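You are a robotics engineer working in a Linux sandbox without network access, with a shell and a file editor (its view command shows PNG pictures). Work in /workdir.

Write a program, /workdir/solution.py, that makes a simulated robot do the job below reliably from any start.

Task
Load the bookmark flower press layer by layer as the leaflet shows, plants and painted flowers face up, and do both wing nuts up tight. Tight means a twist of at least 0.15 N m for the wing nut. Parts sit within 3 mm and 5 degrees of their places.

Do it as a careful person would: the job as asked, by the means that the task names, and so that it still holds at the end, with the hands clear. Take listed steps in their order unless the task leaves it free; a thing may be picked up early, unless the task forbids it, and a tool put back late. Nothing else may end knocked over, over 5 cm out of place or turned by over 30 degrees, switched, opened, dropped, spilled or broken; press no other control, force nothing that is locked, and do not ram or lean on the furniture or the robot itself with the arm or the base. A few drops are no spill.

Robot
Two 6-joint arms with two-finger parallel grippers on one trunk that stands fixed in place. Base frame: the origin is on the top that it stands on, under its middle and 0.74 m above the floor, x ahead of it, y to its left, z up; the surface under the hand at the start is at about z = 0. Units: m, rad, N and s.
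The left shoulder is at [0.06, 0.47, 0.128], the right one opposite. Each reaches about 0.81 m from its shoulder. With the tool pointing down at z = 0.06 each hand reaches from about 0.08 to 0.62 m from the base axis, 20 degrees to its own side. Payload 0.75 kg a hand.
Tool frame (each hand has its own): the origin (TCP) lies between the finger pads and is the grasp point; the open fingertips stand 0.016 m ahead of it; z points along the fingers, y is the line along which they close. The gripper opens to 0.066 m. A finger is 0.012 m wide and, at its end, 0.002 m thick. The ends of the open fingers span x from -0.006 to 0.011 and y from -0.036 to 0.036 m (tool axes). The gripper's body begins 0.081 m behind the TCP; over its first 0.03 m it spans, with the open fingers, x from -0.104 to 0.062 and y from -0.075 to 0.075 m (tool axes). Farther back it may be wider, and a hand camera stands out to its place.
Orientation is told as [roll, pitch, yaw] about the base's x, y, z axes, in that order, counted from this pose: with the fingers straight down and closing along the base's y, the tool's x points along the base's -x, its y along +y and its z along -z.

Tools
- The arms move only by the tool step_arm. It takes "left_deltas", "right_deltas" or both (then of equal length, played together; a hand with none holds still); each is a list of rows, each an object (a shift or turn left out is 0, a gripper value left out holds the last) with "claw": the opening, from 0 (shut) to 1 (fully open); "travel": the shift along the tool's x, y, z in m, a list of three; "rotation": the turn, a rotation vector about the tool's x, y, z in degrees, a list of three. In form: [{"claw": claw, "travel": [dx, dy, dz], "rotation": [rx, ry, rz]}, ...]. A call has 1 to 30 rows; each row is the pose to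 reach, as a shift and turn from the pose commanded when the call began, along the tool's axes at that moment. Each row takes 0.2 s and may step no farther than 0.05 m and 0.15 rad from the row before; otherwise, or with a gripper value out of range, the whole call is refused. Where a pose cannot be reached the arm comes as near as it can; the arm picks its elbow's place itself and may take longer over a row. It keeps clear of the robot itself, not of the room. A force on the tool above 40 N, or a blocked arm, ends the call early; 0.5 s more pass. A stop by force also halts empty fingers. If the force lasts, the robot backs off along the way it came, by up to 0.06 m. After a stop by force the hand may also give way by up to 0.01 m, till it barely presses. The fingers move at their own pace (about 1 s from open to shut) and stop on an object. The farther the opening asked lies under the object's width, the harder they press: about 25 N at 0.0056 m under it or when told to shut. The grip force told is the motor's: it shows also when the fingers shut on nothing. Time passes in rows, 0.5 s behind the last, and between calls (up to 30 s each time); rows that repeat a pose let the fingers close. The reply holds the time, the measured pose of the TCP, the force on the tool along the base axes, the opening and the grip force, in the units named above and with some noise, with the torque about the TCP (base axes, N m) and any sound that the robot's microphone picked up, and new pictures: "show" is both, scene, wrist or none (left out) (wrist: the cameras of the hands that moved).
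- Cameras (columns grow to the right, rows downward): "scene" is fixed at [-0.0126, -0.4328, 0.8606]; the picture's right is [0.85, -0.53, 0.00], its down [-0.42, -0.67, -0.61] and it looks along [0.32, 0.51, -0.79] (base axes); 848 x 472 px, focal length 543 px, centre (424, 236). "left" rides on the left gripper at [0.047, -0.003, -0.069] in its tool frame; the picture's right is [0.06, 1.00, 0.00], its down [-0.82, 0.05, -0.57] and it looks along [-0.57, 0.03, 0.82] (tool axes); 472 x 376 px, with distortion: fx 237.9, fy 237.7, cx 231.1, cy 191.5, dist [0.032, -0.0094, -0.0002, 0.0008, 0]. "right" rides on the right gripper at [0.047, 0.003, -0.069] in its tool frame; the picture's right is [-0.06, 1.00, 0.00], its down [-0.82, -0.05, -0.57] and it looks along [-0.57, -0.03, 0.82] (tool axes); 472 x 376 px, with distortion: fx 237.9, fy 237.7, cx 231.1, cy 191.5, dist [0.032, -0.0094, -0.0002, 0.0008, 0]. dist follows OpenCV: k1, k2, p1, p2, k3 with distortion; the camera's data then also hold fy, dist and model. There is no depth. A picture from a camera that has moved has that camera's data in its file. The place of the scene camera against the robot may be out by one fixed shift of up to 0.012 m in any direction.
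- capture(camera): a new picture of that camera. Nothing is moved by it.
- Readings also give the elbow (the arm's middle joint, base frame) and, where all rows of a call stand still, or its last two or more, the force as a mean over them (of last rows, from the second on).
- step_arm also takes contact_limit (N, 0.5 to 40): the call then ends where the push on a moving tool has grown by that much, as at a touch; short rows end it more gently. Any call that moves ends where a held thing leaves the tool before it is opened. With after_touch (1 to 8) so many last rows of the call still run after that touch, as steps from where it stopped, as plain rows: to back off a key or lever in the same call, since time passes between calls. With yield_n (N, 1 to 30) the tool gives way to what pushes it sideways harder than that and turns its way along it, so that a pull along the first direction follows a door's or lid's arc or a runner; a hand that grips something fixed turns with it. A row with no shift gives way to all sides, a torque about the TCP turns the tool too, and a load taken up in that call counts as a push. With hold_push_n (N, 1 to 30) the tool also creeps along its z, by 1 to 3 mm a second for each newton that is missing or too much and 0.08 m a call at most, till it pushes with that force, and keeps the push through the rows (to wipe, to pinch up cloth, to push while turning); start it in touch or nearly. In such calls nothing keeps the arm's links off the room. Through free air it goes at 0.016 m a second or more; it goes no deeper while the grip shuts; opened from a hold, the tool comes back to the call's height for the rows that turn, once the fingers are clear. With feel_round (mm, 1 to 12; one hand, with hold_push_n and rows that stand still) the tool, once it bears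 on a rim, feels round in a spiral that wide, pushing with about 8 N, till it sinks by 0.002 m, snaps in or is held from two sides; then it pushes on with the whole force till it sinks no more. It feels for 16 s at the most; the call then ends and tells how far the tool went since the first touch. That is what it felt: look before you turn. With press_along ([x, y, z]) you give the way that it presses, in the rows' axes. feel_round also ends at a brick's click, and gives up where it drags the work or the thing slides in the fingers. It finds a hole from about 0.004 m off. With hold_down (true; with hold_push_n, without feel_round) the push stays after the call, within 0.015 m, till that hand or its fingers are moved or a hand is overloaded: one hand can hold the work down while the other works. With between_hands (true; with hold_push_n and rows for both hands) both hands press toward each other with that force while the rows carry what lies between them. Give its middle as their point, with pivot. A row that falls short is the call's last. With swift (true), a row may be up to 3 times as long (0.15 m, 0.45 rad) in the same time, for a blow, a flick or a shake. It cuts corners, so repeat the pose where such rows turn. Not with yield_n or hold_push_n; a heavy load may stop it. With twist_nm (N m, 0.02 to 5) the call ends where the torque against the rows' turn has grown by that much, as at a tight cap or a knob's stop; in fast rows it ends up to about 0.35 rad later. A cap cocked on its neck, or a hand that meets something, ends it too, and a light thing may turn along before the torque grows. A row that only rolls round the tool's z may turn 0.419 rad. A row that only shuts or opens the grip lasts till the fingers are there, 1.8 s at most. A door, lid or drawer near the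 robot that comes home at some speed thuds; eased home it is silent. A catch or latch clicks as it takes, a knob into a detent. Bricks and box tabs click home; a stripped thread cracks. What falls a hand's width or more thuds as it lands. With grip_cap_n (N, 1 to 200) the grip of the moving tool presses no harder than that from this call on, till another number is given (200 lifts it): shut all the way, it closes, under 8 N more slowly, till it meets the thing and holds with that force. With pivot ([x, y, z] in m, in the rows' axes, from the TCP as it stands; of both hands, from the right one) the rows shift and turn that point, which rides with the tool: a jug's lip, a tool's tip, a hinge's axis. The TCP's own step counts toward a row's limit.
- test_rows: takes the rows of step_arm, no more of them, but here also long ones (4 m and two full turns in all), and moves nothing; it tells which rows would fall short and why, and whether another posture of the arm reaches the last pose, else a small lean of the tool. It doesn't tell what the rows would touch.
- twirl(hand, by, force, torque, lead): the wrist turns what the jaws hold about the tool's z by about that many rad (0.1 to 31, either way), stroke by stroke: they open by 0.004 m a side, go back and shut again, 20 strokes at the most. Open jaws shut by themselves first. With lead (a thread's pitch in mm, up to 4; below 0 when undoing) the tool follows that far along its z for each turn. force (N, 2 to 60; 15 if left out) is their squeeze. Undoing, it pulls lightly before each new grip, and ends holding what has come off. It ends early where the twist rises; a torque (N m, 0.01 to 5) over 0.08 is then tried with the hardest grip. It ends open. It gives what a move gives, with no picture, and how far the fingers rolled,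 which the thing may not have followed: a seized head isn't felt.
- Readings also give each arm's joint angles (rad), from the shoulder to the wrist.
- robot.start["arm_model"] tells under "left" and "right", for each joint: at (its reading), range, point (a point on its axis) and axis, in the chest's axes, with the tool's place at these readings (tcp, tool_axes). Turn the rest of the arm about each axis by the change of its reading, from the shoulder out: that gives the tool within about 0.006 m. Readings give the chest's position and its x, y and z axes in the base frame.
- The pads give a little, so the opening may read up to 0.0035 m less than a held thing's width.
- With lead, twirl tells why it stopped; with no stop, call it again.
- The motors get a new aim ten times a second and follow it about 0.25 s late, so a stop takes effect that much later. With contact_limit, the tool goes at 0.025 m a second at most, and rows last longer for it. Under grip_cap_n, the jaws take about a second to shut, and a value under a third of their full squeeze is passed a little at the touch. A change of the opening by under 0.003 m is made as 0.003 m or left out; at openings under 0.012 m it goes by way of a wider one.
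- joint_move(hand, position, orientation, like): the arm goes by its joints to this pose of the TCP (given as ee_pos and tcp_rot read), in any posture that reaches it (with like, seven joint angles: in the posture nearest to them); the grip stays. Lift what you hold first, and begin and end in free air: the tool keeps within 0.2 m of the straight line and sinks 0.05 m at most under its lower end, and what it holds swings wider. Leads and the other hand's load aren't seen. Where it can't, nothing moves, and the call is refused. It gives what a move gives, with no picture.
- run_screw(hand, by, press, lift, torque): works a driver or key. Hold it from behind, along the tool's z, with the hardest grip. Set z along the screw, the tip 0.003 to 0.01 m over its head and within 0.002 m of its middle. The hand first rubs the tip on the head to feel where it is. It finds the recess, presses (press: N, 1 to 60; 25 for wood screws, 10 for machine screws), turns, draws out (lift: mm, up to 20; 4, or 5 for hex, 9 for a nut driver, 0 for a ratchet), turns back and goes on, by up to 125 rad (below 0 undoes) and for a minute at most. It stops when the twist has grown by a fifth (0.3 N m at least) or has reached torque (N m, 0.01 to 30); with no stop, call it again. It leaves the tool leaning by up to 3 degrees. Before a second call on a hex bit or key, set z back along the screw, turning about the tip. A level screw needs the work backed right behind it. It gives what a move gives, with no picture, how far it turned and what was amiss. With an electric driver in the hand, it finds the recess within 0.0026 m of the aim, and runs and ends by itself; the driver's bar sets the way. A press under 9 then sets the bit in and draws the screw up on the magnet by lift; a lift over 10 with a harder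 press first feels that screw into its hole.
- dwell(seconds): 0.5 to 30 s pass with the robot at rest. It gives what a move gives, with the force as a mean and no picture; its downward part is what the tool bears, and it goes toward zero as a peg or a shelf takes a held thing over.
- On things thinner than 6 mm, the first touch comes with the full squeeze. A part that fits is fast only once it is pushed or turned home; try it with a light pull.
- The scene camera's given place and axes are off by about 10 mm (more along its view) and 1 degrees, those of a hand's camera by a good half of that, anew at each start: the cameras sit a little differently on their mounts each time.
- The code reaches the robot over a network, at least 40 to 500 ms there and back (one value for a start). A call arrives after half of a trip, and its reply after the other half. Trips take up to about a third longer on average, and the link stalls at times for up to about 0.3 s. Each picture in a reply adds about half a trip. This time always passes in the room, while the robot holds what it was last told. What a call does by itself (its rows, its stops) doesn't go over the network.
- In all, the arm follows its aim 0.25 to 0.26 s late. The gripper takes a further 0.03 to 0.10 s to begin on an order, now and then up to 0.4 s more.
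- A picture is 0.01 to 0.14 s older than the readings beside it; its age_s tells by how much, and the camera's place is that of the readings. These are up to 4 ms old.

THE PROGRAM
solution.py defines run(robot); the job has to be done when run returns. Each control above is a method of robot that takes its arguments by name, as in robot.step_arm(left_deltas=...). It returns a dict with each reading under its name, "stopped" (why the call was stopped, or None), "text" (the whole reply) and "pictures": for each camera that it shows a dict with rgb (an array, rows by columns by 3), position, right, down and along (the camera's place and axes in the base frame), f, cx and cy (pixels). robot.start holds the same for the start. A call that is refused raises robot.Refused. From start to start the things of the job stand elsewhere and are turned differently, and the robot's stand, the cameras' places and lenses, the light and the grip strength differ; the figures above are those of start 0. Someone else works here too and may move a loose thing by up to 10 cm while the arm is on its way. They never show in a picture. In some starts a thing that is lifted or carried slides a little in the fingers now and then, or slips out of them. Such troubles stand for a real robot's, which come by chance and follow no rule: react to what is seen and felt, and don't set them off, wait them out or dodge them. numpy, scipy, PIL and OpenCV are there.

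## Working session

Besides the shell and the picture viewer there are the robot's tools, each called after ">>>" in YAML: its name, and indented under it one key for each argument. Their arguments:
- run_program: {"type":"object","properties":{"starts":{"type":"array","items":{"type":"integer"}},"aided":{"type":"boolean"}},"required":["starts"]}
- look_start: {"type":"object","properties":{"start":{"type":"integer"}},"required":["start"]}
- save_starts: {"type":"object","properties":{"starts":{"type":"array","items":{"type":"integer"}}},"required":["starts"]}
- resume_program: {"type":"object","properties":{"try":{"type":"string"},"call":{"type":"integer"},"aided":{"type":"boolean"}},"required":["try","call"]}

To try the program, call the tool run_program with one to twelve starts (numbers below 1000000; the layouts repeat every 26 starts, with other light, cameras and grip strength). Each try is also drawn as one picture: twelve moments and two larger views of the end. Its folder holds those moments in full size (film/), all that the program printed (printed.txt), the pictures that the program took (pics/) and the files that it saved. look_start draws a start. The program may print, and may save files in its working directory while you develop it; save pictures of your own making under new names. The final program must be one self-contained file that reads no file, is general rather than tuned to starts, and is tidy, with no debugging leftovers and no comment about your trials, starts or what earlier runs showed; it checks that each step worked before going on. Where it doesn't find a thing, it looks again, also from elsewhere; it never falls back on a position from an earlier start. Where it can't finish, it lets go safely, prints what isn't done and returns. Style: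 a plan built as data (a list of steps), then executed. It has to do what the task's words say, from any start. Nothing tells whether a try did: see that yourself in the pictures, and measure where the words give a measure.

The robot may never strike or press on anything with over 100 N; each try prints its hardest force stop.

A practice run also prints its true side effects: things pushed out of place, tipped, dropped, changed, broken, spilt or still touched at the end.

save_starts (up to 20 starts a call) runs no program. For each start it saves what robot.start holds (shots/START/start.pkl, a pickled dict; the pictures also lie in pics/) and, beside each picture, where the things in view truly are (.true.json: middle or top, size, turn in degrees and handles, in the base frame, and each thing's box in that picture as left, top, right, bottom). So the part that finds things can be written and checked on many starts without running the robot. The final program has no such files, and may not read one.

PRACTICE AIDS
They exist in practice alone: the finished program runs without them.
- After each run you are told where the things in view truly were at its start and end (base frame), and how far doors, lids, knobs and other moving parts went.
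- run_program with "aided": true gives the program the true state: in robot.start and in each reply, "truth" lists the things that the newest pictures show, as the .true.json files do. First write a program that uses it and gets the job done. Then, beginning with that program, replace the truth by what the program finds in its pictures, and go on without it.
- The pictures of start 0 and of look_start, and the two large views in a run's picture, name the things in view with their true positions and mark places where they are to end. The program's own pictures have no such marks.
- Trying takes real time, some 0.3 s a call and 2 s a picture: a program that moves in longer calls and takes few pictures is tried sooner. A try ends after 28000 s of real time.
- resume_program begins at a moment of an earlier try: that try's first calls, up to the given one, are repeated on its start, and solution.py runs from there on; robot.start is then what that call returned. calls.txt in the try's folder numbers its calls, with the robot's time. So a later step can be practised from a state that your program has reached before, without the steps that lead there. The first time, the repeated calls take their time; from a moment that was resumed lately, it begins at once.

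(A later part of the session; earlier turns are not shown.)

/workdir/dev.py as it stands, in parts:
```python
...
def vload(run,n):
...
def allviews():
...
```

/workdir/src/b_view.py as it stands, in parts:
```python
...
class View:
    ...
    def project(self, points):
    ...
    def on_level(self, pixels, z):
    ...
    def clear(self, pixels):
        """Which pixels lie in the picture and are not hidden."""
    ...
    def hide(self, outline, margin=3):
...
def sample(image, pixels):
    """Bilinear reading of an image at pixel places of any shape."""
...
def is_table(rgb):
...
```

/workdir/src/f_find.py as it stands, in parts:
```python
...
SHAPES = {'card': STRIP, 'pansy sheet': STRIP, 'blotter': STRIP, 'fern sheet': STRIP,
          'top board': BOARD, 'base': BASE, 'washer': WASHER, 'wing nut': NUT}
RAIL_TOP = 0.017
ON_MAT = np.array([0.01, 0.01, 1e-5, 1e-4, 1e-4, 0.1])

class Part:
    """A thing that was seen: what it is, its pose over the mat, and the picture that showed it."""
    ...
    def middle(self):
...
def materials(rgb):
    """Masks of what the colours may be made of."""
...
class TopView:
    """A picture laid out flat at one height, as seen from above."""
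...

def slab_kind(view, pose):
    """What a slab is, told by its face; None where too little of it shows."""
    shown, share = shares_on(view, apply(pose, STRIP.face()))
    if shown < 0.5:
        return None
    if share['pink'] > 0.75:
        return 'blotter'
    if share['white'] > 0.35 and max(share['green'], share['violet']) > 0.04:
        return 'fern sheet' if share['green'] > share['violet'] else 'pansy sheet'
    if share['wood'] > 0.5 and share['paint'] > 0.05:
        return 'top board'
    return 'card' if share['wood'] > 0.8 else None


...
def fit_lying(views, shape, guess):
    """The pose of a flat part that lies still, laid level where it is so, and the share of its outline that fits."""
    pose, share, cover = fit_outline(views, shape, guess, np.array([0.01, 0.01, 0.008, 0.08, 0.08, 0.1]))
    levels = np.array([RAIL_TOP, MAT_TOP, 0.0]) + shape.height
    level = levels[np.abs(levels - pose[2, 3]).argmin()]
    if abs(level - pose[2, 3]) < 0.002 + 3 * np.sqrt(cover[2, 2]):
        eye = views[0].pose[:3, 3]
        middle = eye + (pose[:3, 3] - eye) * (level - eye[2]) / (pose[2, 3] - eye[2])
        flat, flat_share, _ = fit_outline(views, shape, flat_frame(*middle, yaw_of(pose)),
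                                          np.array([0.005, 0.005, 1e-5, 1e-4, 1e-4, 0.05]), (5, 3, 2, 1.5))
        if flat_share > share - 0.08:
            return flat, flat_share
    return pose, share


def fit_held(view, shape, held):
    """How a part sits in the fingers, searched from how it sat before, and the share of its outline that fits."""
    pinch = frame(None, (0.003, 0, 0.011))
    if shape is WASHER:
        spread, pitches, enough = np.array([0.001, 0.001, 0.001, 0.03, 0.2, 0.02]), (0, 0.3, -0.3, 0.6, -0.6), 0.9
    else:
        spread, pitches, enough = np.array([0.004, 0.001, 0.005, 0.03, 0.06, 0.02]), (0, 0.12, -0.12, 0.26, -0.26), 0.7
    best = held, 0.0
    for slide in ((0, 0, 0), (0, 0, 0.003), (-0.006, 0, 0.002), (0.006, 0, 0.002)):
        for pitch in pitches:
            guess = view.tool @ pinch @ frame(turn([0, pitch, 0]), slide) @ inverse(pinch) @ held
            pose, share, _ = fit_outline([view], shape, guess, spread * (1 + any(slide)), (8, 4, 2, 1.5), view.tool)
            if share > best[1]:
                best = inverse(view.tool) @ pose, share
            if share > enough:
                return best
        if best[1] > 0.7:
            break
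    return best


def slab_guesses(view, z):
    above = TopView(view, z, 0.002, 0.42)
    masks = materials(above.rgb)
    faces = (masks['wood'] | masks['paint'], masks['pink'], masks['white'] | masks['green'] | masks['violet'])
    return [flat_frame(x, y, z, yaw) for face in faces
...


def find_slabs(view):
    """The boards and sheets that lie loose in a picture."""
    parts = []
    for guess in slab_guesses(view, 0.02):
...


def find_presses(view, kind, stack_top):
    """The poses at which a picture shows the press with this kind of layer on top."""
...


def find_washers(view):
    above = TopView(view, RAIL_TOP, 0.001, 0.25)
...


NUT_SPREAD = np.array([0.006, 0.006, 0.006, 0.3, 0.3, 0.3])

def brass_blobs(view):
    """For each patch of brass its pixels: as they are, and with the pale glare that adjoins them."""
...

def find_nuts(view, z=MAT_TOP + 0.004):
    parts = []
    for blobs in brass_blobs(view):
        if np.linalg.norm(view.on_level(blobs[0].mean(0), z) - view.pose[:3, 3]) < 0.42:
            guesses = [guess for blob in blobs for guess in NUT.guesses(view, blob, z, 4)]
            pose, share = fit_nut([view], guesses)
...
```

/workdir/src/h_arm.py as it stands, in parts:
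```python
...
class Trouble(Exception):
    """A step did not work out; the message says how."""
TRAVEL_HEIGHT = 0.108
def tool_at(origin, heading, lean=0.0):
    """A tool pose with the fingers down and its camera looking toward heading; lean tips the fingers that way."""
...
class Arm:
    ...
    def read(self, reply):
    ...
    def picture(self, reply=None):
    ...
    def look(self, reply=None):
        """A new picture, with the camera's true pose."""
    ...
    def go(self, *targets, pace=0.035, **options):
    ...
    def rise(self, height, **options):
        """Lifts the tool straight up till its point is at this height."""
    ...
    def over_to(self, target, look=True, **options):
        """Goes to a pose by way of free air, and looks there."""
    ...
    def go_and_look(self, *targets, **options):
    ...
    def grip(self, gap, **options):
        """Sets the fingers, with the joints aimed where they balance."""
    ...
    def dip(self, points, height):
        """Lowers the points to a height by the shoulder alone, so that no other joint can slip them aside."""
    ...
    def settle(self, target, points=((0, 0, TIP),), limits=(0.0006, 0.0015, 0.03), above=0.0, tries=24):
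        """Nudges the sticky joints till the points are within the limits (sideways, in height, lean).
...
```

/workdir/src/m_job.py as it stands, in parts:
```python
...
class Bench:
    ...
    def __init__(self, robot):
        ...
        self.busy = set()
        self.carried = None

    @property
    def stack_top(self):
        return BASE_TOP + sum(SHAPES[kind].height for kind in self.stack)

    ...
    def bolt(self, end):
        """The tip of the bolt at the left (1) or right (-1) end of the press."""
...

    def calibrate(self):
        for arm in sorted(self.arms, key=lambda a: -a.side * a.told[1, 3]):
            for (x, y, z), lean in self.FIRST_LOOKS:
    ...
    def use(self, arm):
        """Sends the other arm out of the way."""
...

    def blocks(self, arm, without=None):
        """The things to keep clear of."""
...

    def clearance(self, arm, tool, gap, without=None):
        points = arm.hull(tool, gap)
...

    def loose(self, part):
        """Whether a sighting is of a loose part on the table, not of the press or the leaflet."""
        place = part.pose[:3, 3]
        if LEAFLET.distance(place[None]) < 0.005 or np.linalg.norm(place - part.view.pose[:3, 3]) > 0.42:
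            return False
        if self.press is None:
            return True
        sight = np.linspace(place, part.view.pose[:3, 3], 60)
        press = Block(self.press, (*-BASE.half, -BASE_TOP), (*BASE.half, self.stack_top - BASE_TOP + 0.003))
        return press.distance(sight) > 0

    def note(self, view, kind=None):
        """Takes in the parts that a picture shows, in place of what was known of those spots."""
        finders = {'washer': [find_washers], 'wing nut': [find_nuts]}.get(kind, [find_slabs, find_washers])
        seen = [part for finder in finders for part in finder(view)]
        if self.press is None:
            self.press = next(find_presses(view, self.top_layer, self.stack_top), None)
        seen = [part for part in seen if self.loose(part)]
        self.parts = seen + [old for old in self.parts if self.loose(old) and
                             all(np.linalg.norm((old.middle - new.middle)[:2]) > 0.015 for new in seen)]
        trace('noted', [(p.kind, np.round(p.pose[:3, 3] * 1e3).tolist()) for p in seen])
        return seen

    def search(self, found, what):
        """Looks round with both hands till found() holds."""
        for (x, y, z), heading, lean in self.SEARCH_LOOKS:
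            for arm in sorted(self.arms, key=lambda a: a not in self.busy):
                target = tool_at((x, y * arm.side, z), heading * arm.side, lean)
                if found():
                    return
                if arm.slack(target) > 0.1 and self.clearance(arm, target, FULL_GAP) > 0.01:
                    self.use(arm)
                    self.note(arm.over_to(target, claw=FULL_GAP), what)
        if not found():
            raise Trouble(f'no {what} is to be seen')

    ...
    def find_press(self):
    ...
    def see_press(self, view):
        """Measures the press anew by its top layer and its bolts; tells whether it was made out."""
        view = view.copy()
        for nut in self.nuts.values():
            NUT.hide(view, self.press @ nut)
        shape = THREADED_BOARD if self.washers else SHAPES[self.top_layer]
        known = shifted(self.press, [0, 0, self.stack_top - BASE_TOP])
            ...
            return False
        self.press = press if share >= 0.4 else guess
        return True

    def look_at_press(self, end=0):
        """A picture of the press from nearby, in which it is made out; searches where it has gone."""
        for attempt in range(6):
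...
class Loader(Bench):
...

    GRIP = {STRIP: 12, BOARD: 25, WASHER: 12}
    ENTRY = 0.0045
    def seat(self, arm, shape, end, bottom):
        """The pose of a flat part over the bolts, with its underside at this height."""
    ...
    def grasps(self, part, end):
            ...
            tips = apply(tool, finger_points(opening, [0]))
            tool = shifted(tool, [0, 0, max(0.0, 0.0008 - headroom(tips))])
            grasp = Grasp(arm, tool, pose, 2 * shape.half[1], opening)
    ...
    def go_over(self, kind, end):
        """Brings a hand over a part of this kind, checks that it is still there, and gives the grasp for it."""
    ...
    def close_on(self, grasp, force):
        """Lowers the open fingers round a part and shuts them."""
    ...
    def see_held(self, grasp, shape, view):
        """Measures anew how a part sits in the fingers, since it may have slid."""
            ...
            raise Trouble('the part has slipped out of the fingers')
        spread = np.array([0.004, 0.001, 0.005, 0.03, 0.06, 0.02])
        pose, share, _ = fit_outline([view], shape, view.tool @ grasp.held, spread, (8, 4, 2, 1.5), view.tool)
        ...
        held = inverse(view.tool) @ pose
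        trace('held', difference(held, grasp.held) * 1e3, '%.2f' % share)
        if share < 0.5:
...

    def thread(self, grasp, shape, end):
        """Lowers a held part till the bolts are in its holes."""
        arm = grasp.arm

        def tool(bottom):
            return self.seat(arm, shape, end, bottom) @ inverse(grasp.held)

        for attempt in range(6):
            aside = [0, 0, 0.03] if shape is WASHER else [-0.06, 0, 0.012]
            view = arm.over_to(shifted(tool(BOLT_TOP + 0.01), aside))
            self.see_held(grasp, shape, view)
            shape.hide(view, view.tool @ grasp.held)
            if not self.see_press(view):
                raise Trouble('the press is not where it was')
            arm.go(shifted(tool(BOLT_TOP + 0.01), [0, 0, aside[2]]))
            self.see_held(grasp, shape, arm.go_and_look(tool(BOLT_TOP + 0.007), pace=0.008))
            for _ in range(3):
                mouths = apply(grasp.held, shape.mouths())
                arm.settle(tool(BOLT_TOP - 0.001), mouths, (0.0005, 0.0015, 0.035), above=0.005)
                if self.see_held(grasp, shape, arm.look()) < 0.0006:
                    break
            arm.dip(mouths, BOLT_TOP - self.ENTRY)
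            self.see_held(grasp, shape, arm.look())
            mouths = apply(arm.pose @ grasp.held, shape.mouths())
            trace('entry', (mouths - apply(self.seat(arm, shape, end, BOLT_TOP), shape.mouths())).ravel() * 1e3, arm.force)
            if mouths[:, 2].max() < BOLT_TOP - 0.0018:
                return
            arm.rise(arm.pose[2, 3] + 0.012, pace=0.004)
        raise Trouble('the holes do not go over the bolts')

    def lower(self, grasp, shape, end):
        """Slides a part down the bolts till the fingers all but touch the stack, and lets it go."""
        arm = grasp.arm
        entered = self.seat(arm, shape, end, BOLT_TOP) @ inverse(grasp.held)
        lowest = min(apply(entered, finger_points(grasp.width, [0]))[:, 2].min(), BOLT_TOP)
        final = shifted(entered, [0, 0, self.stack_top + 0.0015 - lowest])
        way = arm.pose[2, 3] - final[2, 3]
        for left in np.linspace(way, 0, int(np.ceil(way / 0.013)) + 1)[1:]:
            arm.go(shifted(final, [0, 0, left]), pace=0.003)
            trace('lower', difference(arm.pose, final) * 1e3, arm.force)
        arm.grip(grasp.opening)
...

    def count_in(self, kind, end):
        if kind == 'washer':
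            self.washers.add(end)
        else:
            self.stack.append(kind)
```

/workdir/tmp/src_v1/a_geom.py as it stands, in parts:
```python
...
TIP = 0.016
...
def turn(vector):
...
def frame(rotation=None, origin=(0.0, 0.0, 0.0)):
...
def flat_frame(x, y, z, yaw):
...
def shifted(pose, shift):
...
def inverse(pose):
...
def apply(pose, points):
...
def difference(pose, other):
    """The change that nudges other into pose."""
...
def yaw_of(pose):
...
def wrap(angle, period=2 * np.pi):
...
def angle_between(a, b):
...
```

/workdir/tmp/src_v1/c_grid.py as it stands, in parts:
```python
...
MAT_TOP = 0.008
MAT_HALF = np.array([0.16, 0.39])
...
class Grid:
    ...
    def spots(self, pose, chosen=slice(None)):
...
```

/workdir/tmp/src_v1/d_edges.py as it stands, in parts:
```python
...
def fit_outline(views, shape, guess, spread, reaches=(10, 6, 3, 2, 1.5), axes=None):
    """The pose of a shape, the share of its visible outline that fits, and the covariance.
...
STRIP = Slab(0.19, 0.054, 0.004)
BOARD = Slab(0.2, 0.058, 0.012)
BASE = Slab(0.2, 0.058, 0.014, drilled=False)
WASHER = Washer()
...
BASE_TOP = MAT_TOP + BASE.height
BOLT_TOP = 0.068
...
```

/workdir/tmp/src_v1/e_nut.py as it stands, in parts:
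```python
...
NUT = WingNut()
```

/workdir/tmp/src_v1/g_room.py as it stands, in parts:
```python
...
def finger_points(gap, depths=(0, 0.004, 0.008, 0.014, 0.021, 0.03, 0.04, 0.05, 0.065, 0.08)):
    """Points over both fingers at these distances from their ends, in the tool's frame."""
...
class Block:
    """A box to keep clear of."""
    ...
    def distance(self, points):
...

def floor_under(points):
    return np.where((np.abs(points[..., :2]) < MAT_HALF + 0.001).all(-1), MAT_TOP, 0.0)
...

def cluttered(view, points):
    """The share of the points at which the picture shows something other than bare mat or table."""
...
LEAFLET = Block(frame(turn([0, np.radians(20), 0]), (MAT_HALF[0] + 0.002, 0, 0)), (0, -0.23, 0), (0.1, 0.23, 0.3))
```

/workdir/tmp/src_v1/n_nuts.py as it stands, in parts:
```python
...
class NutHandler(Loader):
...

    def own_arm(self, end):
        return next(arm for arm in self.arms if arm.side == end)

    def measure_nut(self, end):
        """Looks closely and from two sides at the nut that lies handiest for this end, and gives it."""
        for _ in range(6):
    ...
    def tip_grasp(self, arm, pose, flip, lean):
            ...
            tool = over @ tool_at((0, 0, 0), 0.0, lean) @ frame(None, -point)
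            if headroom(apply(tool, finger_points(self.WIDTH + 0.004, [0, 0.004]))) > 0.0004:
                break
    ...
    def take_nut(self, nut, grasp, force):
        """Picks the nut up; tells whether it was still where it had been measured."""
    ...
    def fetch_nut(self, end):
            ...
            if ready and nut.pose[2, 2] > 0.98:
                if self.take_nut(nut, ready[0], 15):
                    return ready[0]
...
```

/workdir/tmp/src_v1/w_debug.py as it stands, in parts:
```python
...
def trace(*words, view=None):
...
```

View /workdir/tmp/a.png

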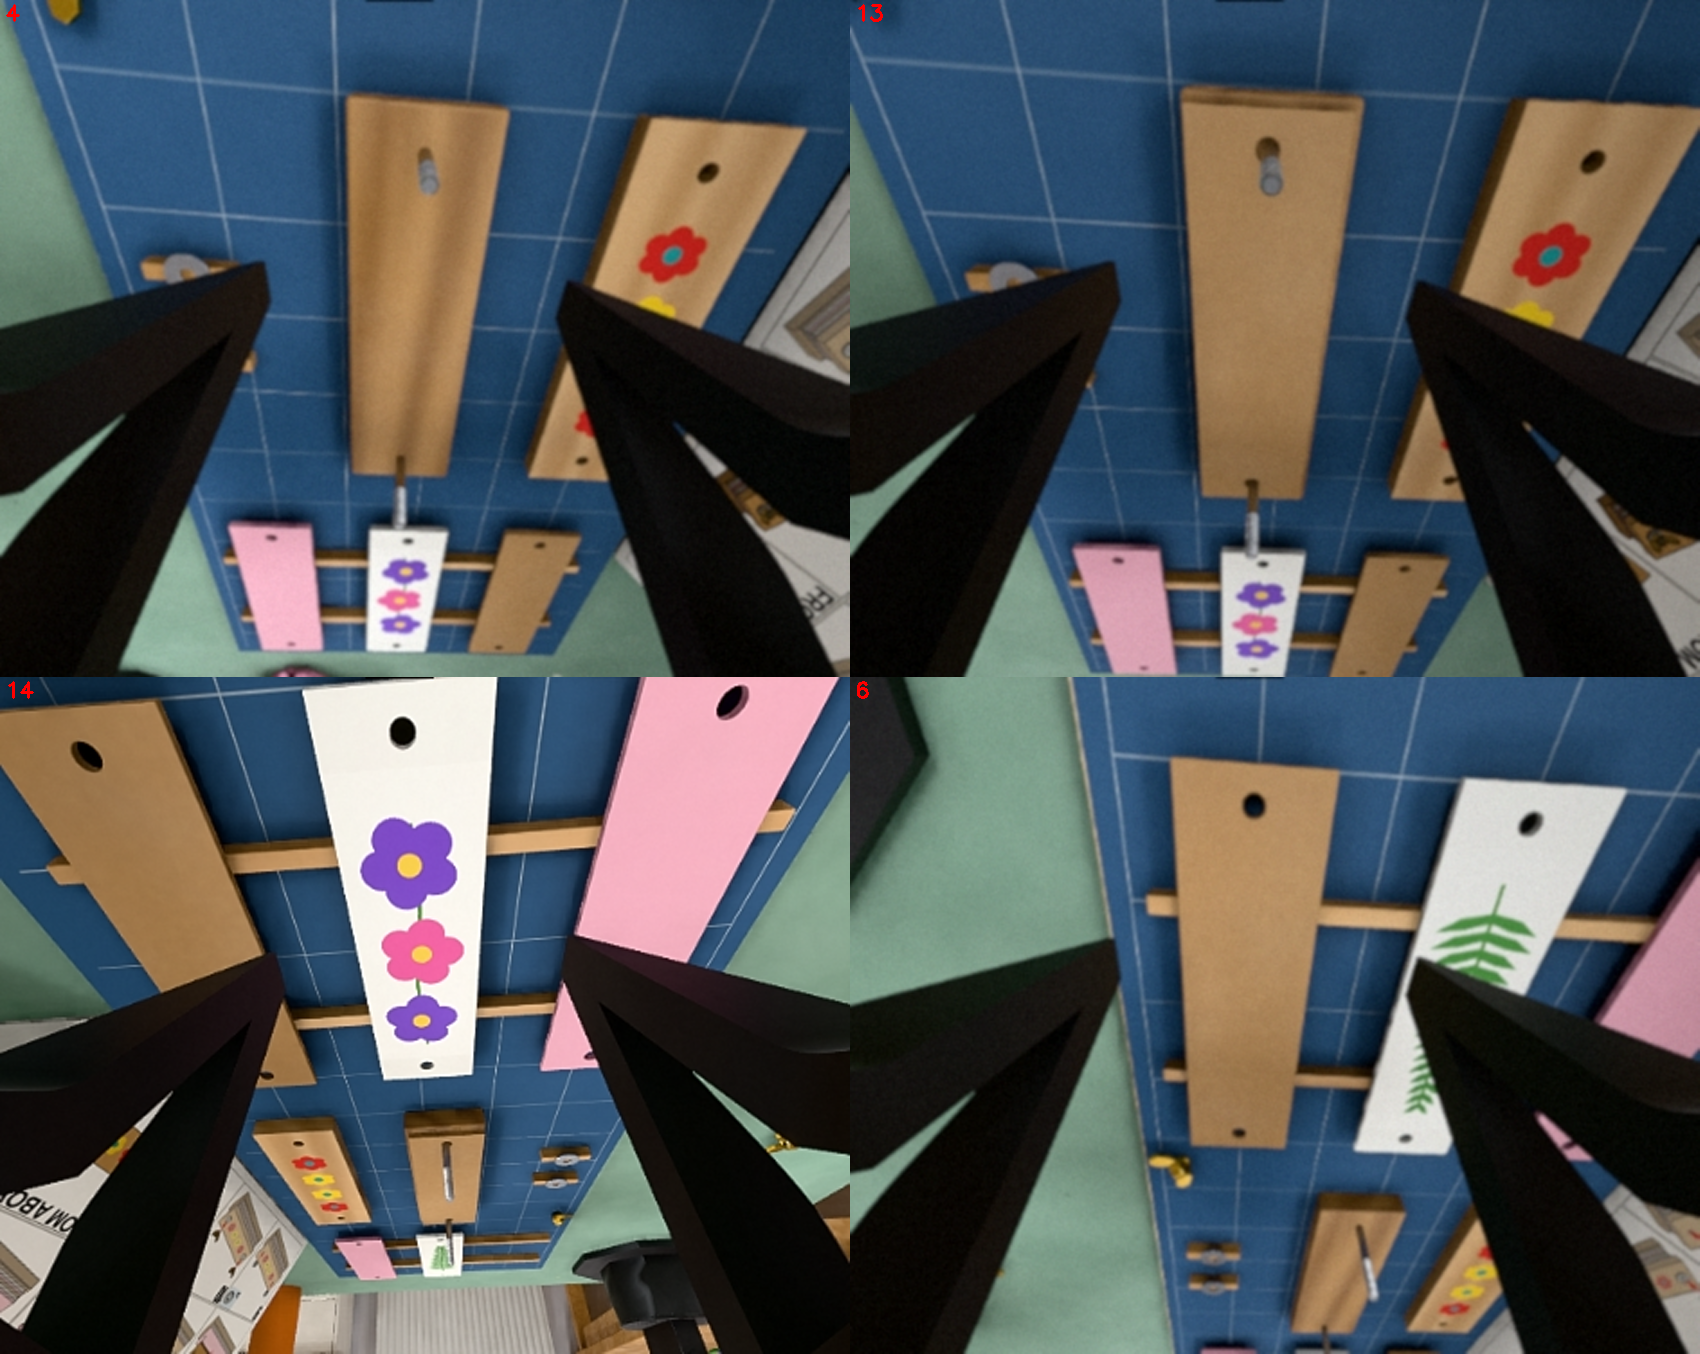

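```bash
cd /workdir; python - <<'EOF'
def sub(path, old, new, count=1):
    s=open(path).read()
    assert s.count(old)>=1, (path, old)
    open(path,'w').write(s.replace(old,new,count))
sub('src/f_find.py',"def slab_kind(view, pose):",'''def grain(view, pose):
    """How streaked a slab's face is: the typical share by which its brightness wavers from side to side."""
    x, y = np.meshgrid(np.linspace(-0.06, 0.06, 32), np.linspace(-0.021, 0.021, 15), indexing='ij')
    pixels = view.project(apply(pose, np.stack([x, y, 0 * x], -1))).reshape(8, 4, 15, 2)
    whole = view.clear(pixels).all((1, 2))
    if whole.sum() < 3:
        return 0.0
    profiles = np.log(sample(view.rgb, pixels[whole]).sum(-1).mean(1) + 1).T
    smooth = np.vander(y[0], 3) @ np.polyfit(y[0], profiles, 2)
    return float(np.median((profiles - smooth).std(0)))


def slab_kind(view, pose):''')
EOF
cat > t18.py <<'EOF'
from dev import *
import re
for r in sorted(glob.glob('runs/019*')):
    lines=open(r+'/trace.txt').read().split('\n')
    press=[l for l in lines if ' press [' in l][0]
    nums=[float(x) for x in re.findall(r'-?\d+\.\d*',press.split('press')[1])]
    P=flat_frame(nums[3]/1e3,nums[4]/1e3,BASE_TOP,np.radians(nums[5]))
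    last=[i for i,l in enumerate(lines) if 'in place?' in l][0]
    k=[int(re.search(r' v(\d+) ',l).group(1)) for l in lines[:last] if re.search(r' v(\d+) ',l)][-1]
    print(r,[('%d%s %.3f'%(n,'*' if n>=k else '',grain(vload(r,n),shifted(P,[0,0,.004*(n>=k)])))) for n in range(1,k+5)])
    print('   cards',['%.3f'%grain(vload(r,n),flat_frame(x,y,.021,np.pi/2)) for n in range(1,k+5) for x,y in ((-.1,.255),(.09,-.255)) if grain(vload(r,n),flat_frame(x,y,.021,np.pi/2))>0])
V=allviews(); print(len(V), V[0].__dict__.keys())
out=[]
for v in V:
    g=grain(v,flat_frame(-.015,0,.022,np.pi/2))
    if g>0: out.append('%.3f'%g)
print(out)
EOF
python t18.py
```

```text
runs/019_start0 ['1 0.000', '2 0.000', '3 0.063', '4 0.068', '5 0.067', '6 0.067', '7 0.000', '8 0.148', '9 0.000', '10 0.011', '11 0.011', '12 0.011', '13 0.010', '14 0.000', '15 0.012', '16 0.012', '17 0.011', '18* 0.006', '19* 0.086', '20* 0.000', '21* 0.000', '22* 0.000']
   cards ['0.004', '0.005', '0.006', '0.006', '0.007', '0.005', '0.006', '0.011', '0.008', '0.007', '0.007', '0.007', '0.007', '0.007', '0.007', '0.006', '0.025']
runs/019_start19 ['1 0.000', '2 0.000', '3 0.070', '4 0.074', '5 0.074', '6 0.071', '7 0.000', '8 0.000', '9 0.000', '10 0.015', '11 0.012', '12 0.012', '13* 0.009', '14* 0.097', '15* 0.134', '16* 0.131', '17* 0.000']
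   cards ['0.005', '0.004', '0.005', '0.008', '0.007', '0.007', '0.015', '0.008', '0.007', '0.007', '0.027', '0.005', '0.027', '0.026', '0.072']
runs/019_start5 ['1 0.000', '2 0.000', '3 0.071', '4 0.076', '5 0.079', '6 0.074', '7 0.000', '8 0.000', '9 0.000', '10 0.012', '11 0.011', '12 0.010', '13* 0.007', '14* 0.106', '15* 0.006', '16* 0.007', '17* 0.000']
   cards ['0.005', '0.006', '0.007', '0.007', '0.007', '0.009', '0.013', '0.007', '0.007', '0.007', '0.005', '0.008', '0.032', '0.008', '0.031']
runs/019_start9 ['1 0.000', '2 0.000', '3 0.069', '4 0.070', '5 0.070', '6 0.067', '7 0.000', '8 0.000', '9 0.000', '10 0.010', '11 0.012', '12 0.010', '13* 0.006', '14* 0.087', '15* 0.000', '16* 0.000', '17* 0.000']
   cards ['0.004', '0.008', '0.005', '0.006', '0.005', '0.006', '0.013', '0.005', '0.005', '0.006', '0.020']
101 dict_keys(['rgb', 'height', 'width', 'focal', 'centre', 'dist', 'told', 'pose', 'hidden', 'tag'])
['0.063', '0.059', '0.069', '0.063', '0.060', '0.059', '0.064', '0.060', '0.065', '0.059', '0.062', '0.056', '0.066', '0.068', '0.066', '0.073', '0.069', '0.066', '0.062', '0.065', '0.057', '0.060', '0.060', '0.057', '0.044', '0.040', '0.050', '0.042', '0.056', '0.053', '0.049', '0.049', '0.058', '0.064', '0.058', '0.051', '0.072', '0.057', '0.044', '0.060', '0.066', '0.073', '0.068', '0.074', '0.064', '0.073', '0.066', '0.074', '0.064', '0.063', '0.070', '0.081', '0.077', '0.078', '0.062', '0.076', '0.080', '0.081', '0.081', '0.049', '0.070', '0.057', '0.067', '0.065', '0.076', '0.063', '0.077', '0.135', '0.064', '0.069', '0.073', '0.064', '0.068', '0.075', '0.073', '0.068']
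```

```bash
cd /workdir; python - <<'EOF'
def sub(path, old, new, count=1):
    s=open(path).read()
    assert s.count(old)>=1, (path, old)
    open(path,'w').write(s.replace(old,new,count))
def between(path, a, b, new):
    s=open(path).read()
    i=s.index(a); j=s.index(b,i) if b else len(s)
    open(path,'w').write(s[:i]+new+s[j:])

p='src/f_find.py'
between(p,"def grain(view, pose):","def slab_kind",'''def is_grained(view, pose):
    """Whether a slab's face is streaked along its length, as wood is and card is not."""
    x, y = np.meshgrid(np.linspace(-0.06, 0.06, 32), np.linspace(-0.021, 0.021, 15), indexing='ij')
    pixels = view.project(apply(pose, np.stack([x, y, 0 * x], -1))).reshape(8, 4, 15, 2)
    whole = view.clear(pixels).all((1, 2))
    if whole.sum() < 3:
        return False
    profiles = np.log(sample(view.rgb, pixels[whole]).sum(-1).mean(1) + 1).T
    smooth = np.vander(y[0], 3) @ np.polyfit(y[0], profiles, 2)
    return np.median((profiles - smooth).std(0)) > 0.035


''')
between(p,"def fit_held(","def slab_guesses",'''def fit_held(view, shape, held):
    """How a part sits in the fingers, searched from how it sat before, and the share of its outline that fits."""
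    pinch = frame(None, (0.003, 0, 0.011))
    if shape is WASHER:
        spread, pitches, enough = np.array([0.001, 0.001, 0.001, 0.03, 0.2, 0.02]), (0, -0.3, 0.3, -0.6, 0.6), 0.9
    else:
        spread, pitches, enough = np.array([0.004, 0.001, 0.005, 0.03, 0.06, 0.02]), (0, 0.12, -0.12, 0.26, -0.26), 0.7
    fits = []
    for slide in ((0, 0, 0), (0, 0, 0.003), (-0.006, 0, 0.002), (0.006, 0, 0.002)):
        for pitch in pitches:
            guess = view.tool @ pinch @ frame(turn([0, pitch, 0]), slide) @ inverse(pinch) @ held
            pose, share, _ = fit_outline([view], shape, guess, spread * (1 + any(slide)), (8, 4, 2, 1.5), view.tool)
            fits.append((inverse(view.tool) @ pose, share))
            if share > enough:
                break
        best = max(fits, key=lambda fit: fit[1] - 0.15 * angle_between(fit[0][:3, 2], held[:3, 2]))
        if best[1] > 0.7:
            break
    return best


''')
between(p,"def find_slabs(view):","def find_presses",'''def find_slabs(view, floor):
    """The boards and sheets that a picture shows lying at about this height."""
    parts = []
    for guess in slab_guesses(view, floor + 0.008):
        kind = slab_kind(view, guess)
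        if kind is None:
            continue
        pose, share = fit_lying([view], SHAPES[kind], guess)
        if share > 0.6 and -0.002 < pose[2, 3] < 0.09 and slab_kind(view, pose) == kind:
            if kind != 'card' or not is_grained(view, pose):
                parts.append(Part(kind, pose, view))
    return parts


''')
between(p,"def find_washers(view):","NUT_SPREAD",'''def find_washers(view, floor):
    above = TopView(view, floor + 0.004, 0.001, 0.25)
    grey = np.float32(materials(above.rgb)['grey'] & ~is_table(above.rgb) & above.clear)
    radius = np.hypot(*np.meshgrid(*[np.arange(-16, 17)] * 2))
    face, around = (radius > 4) & (radius < 8.6), (radius > 12) & (radius < 16)
    score = cv2.filter2D(grey, -1, np.float32(face / face.sum() - around / around.sum()))
    parts = []
    for _ in range(6):
        at = np.unravel_index(score.argmax(), score.shape)
        if score[at] < 0.55:
            break
        score[np.linalg.norm(above.spots - above.spots[at], axis=-1) < 0.015] = 0
        pose, share = fit_lying([view], WASHER, flat_frame(*above.spots[at], floor + 0.004, 0))
        if share > 0.6 and -0.004 < pose[2, 3] < 0.07:
            parts.append(Part('washer', pose, view))
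    return parts


''')
sub(p,'''def find_nuts(view, z=MAT_TOP + 0.004):
    parts = []
    for blobs in brass_blobs(view):
        if np.linalg.norm(view.on_level(blobs[0].mean(0), z) - view.pose[:3, 3]) < 0.42:
            guesses = [guess for blob in blobs for guess in NUT.guesses(view, blob, z, 4)]''','''def find_nuts(view, floor):
    parts = []
    for blobs in brass_blobs(view):
        if np.linalg.norm(view.on_level(blobs[0].mean(0), floor) - view.pose[:3, 3]) < 0.42:
            guesses = [guess for blob in blobs for guess in NUT.guesses(view, blob, floor, 4)]''')
sub(p,"""    levels = np.array([RAIL_TOP, MAT_TOP, 0.0]) + shape.height
""","""    levels = np.array([BOARD_TOP, RAIL_TOP, MAT_TOP, 0.0]) + shape.height
""")
sub(p,"RAIL_TOP = 0.017\n","RAIL_TOP, BOARD_TOP = 0.017, 0.058\n")

p='src/g_room.py'
between(p,"def floor_under(points):","def cluttered","")

p='src/m_job.py'
between(p,"    def blocks(self, arm","    def clearance",'''    def press_block(self):
        """The base with what lies on it, but for the last two millimetres, which things on it may reach down to."""
        return Block(self.press, (*-BASE.half, -BASE_TOP), (*BASE.half, self.stack_top - BASE_TOP - 0.002))

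    def headroom(self, points):
        """How far the points stay over the table, the mat and the press."""
        floor = np.where((np.abs(points[:, :2]) < MAT_HALF + 0.001).all(1), MAT_TOP, 0.0)
        if self.press is not None:
            floor[(np.abs(apply(inverse(self.press), points)[:, :2]) < BASE.half + 0.001).all(1)] = self.stack_top
        return float((points[:, 2] - floor).min())

    def blocks(self, arm, without=None):
        """The things to keep clear of."""
        blocks = [LEAFLET, Block(arm.place, (-0.047, -0.047, 0), (0.047, 0.047, 0.06)),
                  Block(arm.place, (-0.022, -0.022, 0), (0.022, 0.022, 1.0))]
        if self.press is not None and without != 'press':
            blocks.append(self.press_block())
            for end in (-1, 1):
                top = np.array([0.017, 0.017, 0.015] if end in self.nuts else [0.004, 0.004, 0.001])
                blocks.append(Block(frame(None, self.bolt(end)), (*-top[:2], -BOLT_TOP), top))
        return blocks + [Block(part.pose, *part.shape.box) for part in self.parts if part is not without]

''')
between(p,"    def loose(self, part):","    def search(self",'''    def loose(self, part):
        """Whether a sighting is of a loose part, not of the leaflet, the press or something on its bolts."""
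        place, eye = part.pose[:3, 3], part.view.pose[:3, 3]
        if LEAFLET.distance(place[None]) < 0.005 or np.linalg.norm(place - eye) > 0.42:
            return False
        if self.press is None:
            return True
        sight = np.linspace(2 * place - eye, eye, 400)
        if part.shape in (WASHER, NUT):
            taken = self.washers if part.shape is WASHER else self.nuts
            seats = [np.r_[self.bolt(end)[:2], self.stack_top + 0.004] for end in taken]
        else:
            square = abs(wrap(yaw_of(part.pose) - yaw_of(self.press), np.pi)) < 0.1 and place[2] < BOLT_TOP - 0.002
            seats = [np.r_[self.press[:2, 3], self.stack_top]] * int(square)
        if any(np.linalg.norm(sight - seat, axis=1).min() < 0.009 for seat in seats):
            return False
        return self.press_block().distance(np.linspace(part.middle, eye, 60)) > 0

    def note(self, view, kind=None):
        """Takes in the parts that a picture shows, in place of what was known of those spots."""
        finders = {'washer': [find_washers], 'wing nut': [find_nuts]}.get(kind, [find_slabs, find_washers])
        seen = [part for finder in finders for part in finder(view, (MAT_TOP + RAIL_TOP) / 2)]
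        if self.press is None:
            self.press = next(find_presses(view, self.top_layer, self.stack_top), None)
        elif self.lost:
            seen += [part for finder in finders for part in finder(view, BOARD_TOP)
                     if self.headroom(part.middle[None]) < part.middle[2] - BASE_TOP + 0.001
                     and all(np.linalg.norm(part.middle - other.middle) > 0.01 for other in seen)]
        seen = [part for part in seen if self.loose(part)]
        self.parts = seen + [old for old in self.parts if self.loose(old) and
                             all(np.linalg.norm((old.middle - new.middle)[:2]) > 0.015 for new in seen)]
        trace('noted', [(p.kind, np.round(p.pose[:3, 3] * 1e3).tolist()) for p in seen])
        return seen

''')
sub(p,"""        self.carried = None

    @property
    def stack_top""","""        self.carried = None
        self.lost = False

    @property
    def stack_top""")
sub(p,"""        for nut in self.nuts.values():
            NUT.hide(view, self.press @ nut)
""","""        for nut in self.nuts.values():
            NUT.hide(view, nut.pose)
""")
sub(p,"""        self.press = press if share >= 0.4 else guess
        return True
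""","""        self.press = press if share >= 0.4 else guess
        for end, nut in self.nuts.items():
            nut.pose = frame(nut.pose[:3, :3], np.r_[self.bolt(end)[:2], nut.pose[2, 3]])
        return True
""")
sub(p,"GRIP = {STRIP: 12, BOARD: 25, WASHER: 12}","GRIP = {STRIP: 12, BOARD: 25, WASHER: 25}")
sub(p,"0.0008 - headroom(tips)","0.0008 - self.headroom(tips)")
between(p,"        spread = np.array([0.004, 0.001, 0.005, 0.03, 0.06, 0.02])","        trace('held'","""        held, share = fit_held(view, shape, grasp.held)
""")
between(p,"    def thread(self","    def count_in",'''    def thread(self, grasp, shape, end):
        """Lowers a held part till the bolts are in its holes."""
        arm = grasp.arm

        def tool(bottom):
            return self.seat(arm, shape, end, bottom) @ inverse(grasp.held)

        for _ in range(6):
            if shape is WASHER and abs(grasp.held[0, 2]) > 0.35 + abs(grasp.tool[2, 0]):
                raise Trouble('the washer has tipped in the fingers')
            aside = [0, 0, 0.03] if shape is WASHER else [-0.06, 0, 0.012]
            view = arm.over_to(shifted(tool(BOLT_TOP + 0.01), aside))
            self.see_held(grasp, shape, view)
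            shape.hide(view, view.tool @ grasp.held)
            if not self.see_press(view):
                raise Trouble('the press is not where it was')
            arm.go(shifted(tool(BOLT_TOP + 0.01), [0, 0, aside[2]]))
            self.see_held(grasp, shape, arm.go_and_look(tool(BOLT_TOP + 0.007), pace=0.008))
            for _ in range(3):
                mouths = apply(grasp.held, shape.mouths())
                arm.settle(tool(BOLT_TOP - 0.001), mouths, (0.0005, 0.0015, 0.035), above=0.005)
                if self.see_held(grasp, shape, arm.look()) < 0.0006:
                    break
            arm.dip(mouths, BOLT_TOP - self.ENTRY)
            self.see_held(grasp, shape, arm.look())
            errors = apply(arm.pose @ grasp.held, shape.mouths()) - apply(tool(BOLT_TOP) @ grasp.held, shape.mouths())
            trace('entry', errors.ravel() * 1e3, 'pitch %.2f' % grasp.held[0, 2], arm.force)
            if errors[:, 2].max() < -0.0018 and np.linalg.norm(errors[:, :2], axis=1).max() < 0.0045:
                return
            arm.rise(arm.pose[2, 3] + 0.012, pace=0.004)
        raise Trouble('the holes do not go over the bolts')

    def lower(self, grasp, shape, end):
        """Slides a part down the bolts till the fingers all but touch the stack, and lets it go."""
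        arm = grasp.arm
        entered = self.seat(arm, shape, end, BOLT_TOP) @ inverse(grasp.held)
        if shape is WASHER:
            entered = shifted(arm.pose, ((entered - arm.pose) @ grasp.held)[:3, 3])
        lowest = min(apply(entered, finger_points(grasp.width, [0]))[:, 2].min(), BOLT_TOP)
        final = shifted(entered, [0, 0, self.stack_top + 0.0015 - lowest])
        way = arm.pose[2, 3] - final[2, 3]
        for left in np.linspace(way, 0, int(np.ceil(way / 0.013)) + 1)[1:]:
            arm.go(shifted(final, [0, 0, left]), pace=0.003)
            trace('lower', difference(arm.pose, final) * 1e3, arm.force)
        arm.grip(grasp.opening)

    def push_home(self, end):
        """Strokes down, with a fingertip on each side of the bolt, a washer that hangs on it; gives a new picture."""
        arm = self.own_arm(end)

        def tool(height):
            return tool_at((*self.bolt(end)[:2], height), -end * np.pi / 4) @ frame(None, (-0.003, 0, -TIP))

        self.use(arm)
        arm.over_to(tool(BOLT_TOP + 0.015), claw=0.013)
        arm.settle(tool(BOLT_TOP + 0.012), limits=(0.001, 0.003, 0.05), tries=8)
        arm.go(tool(self.stack_top + WASHER.height + 0.001), pace=0.002)
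        trace('pushed home', difference(arm.pose, tool(self.stack_top + WASHER.height)) * 1e3, arm.force)
        arm.grip(0.032)
        return arm.go_and_look(tool(TRAVEL_HEIGHT - TIP), pace=0.015)

    def put_back(self, grasp):
        """Lays a held part down where it was taken from."""
        grasp.arm.over_to(shifted(grasp.tool, [0, 0, 0.02]), look=False)
        grasp.arm.go(shifted(grasp.tool, [0, 0, 0.001]), pace=0.004)

    def lies_in_place(self, view, kind, end):
        """Whether a picture shows the part flat on the stack, round the bolts."""
        shape = SHAPES[kind]
        wanted = self.seat(self.arms[0], shape, end, self.stack_top)
        pose, share, _ = fit_outline([view], shape, wanted, ON_MAT * [0.1, 0.1, 1, 1, 1, 0.1], (4, 3, 2, 1.5))
        errors = apply(pose, shape.holes) - apply(wanted, shape.holes)
        trace('in place?', errors.ravel() * 1e3, '%.2f' % share, shape is WASHER or (slab_kind(view, pose), is_grained(view, pose)))
        if np.abs(errors).max() > 0.0035:
            return False
        if shape is WASHER:
            return share > 0.5
        return share > 0.35 and slab_kind(view, pose) == kind and not (kind == 'card' and is_grained(view, pose))

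    def came_to_rest(self, view, kind, end):
        """Whether a part that left the fingers is in its place; a washer is helped there."""
        return self.lies_in_place(view, kind, end) or (kind == 'washer' and
                                                       self.lies_in_place(self.push_home(end), kind, end))

    def bring(self, kind, end):
        """Fetches a part and lets it down over the bolts; gives a picture of the outcome."""
        shape = SHAPES[kind]
        grasp = self.go_over(kind, end)
        arm = grasp.arm
        self.close_on(grasp, self.GRIP[shape])
        self.carried, self.lost = grasp, False
        self.see_held(grasp, shape, arm.go_and_look(shifted(arm.pose, [0, 0, 0.025]), pace=0.008))
        self.thread(grasp, shape, end)
        self.carried, self.lost = None, True
        self.lower(grasp, shape, end)
        return arm.go_and_look(shifted(arm.pose, [0, 0, TRAVEL_HEIGHT - arm.pose[2, 3]]), pace=0.015)

    def lay(self, kind, end):
        """Puts a layer over both bolts, or a washer over the bolt at this end."""
        self.find_press()
        if not (self.lost and self.came_to_rest(self.look_at_press(end), kind, end)):
            if not self.came_to_rest(self.bring(kind, end), kind, end):
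                raise Trouble(f'the {kind} does not lie in its place')
        self.count_in(kind, end)

''')
between(p,"    def count_in",None,'''    def count_in(self, kind, end):
        self.lost = False
        if kind == 'washer':
            self.washers.add(end)
        else:
            self.stack.append(kind)
''')
sub(p,"""    def calibrate(self):
        for arm in sorted""","""    def own_arm(self, end):
        return next(arm for arm in self.arms if arm.side == end)

    def calibrate(self):
        for arm in sorted""")
p='src/n_nuts.py'
sub(p,"""    def own_arm(self, end):
        return next(arm for arm in self.arms if arm.side == end)

""","")
sub(p,"if headroom(apply(tool","if self.headroom(apply(tool")
sub(p,"self.take_nut(nut, ready[0], 15)","self.take_nut(nut, ready[0], 25)")
EOF
grep -n "floor_under\|headroom\|find_nuts\|find_slabs\|find_washers" src/*.py
```

```text
src/f_find.py:169:def find_slabs(view, floor):
src/f_find.py:192:def find_washers(view, floor):
src/f_find.py:238:def find_nuts(view, floor):
src/m_job.py:77:    def headroom(self, points):
src/m_job.py:129:        finders = {'washer': [find_washers], 'wing nut': [find_nuts]}.get(kind, [find_slabs, find_washers])
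src/m_job.py:135:                     if self.headroom(part.middle[None]) < part.middle[2] - BASE_TOP + 0.001
src/m_job.py:235:            tool = shifted(tool, [0, 0, max(0.0, 0.0008 - self.headroom(tips))])
src/n_nuts.py:57:            if self.headroom(apply(tool, finger_points(self.WIDTH + 0.004, [0, 0.004]))) > 0.0004:
```

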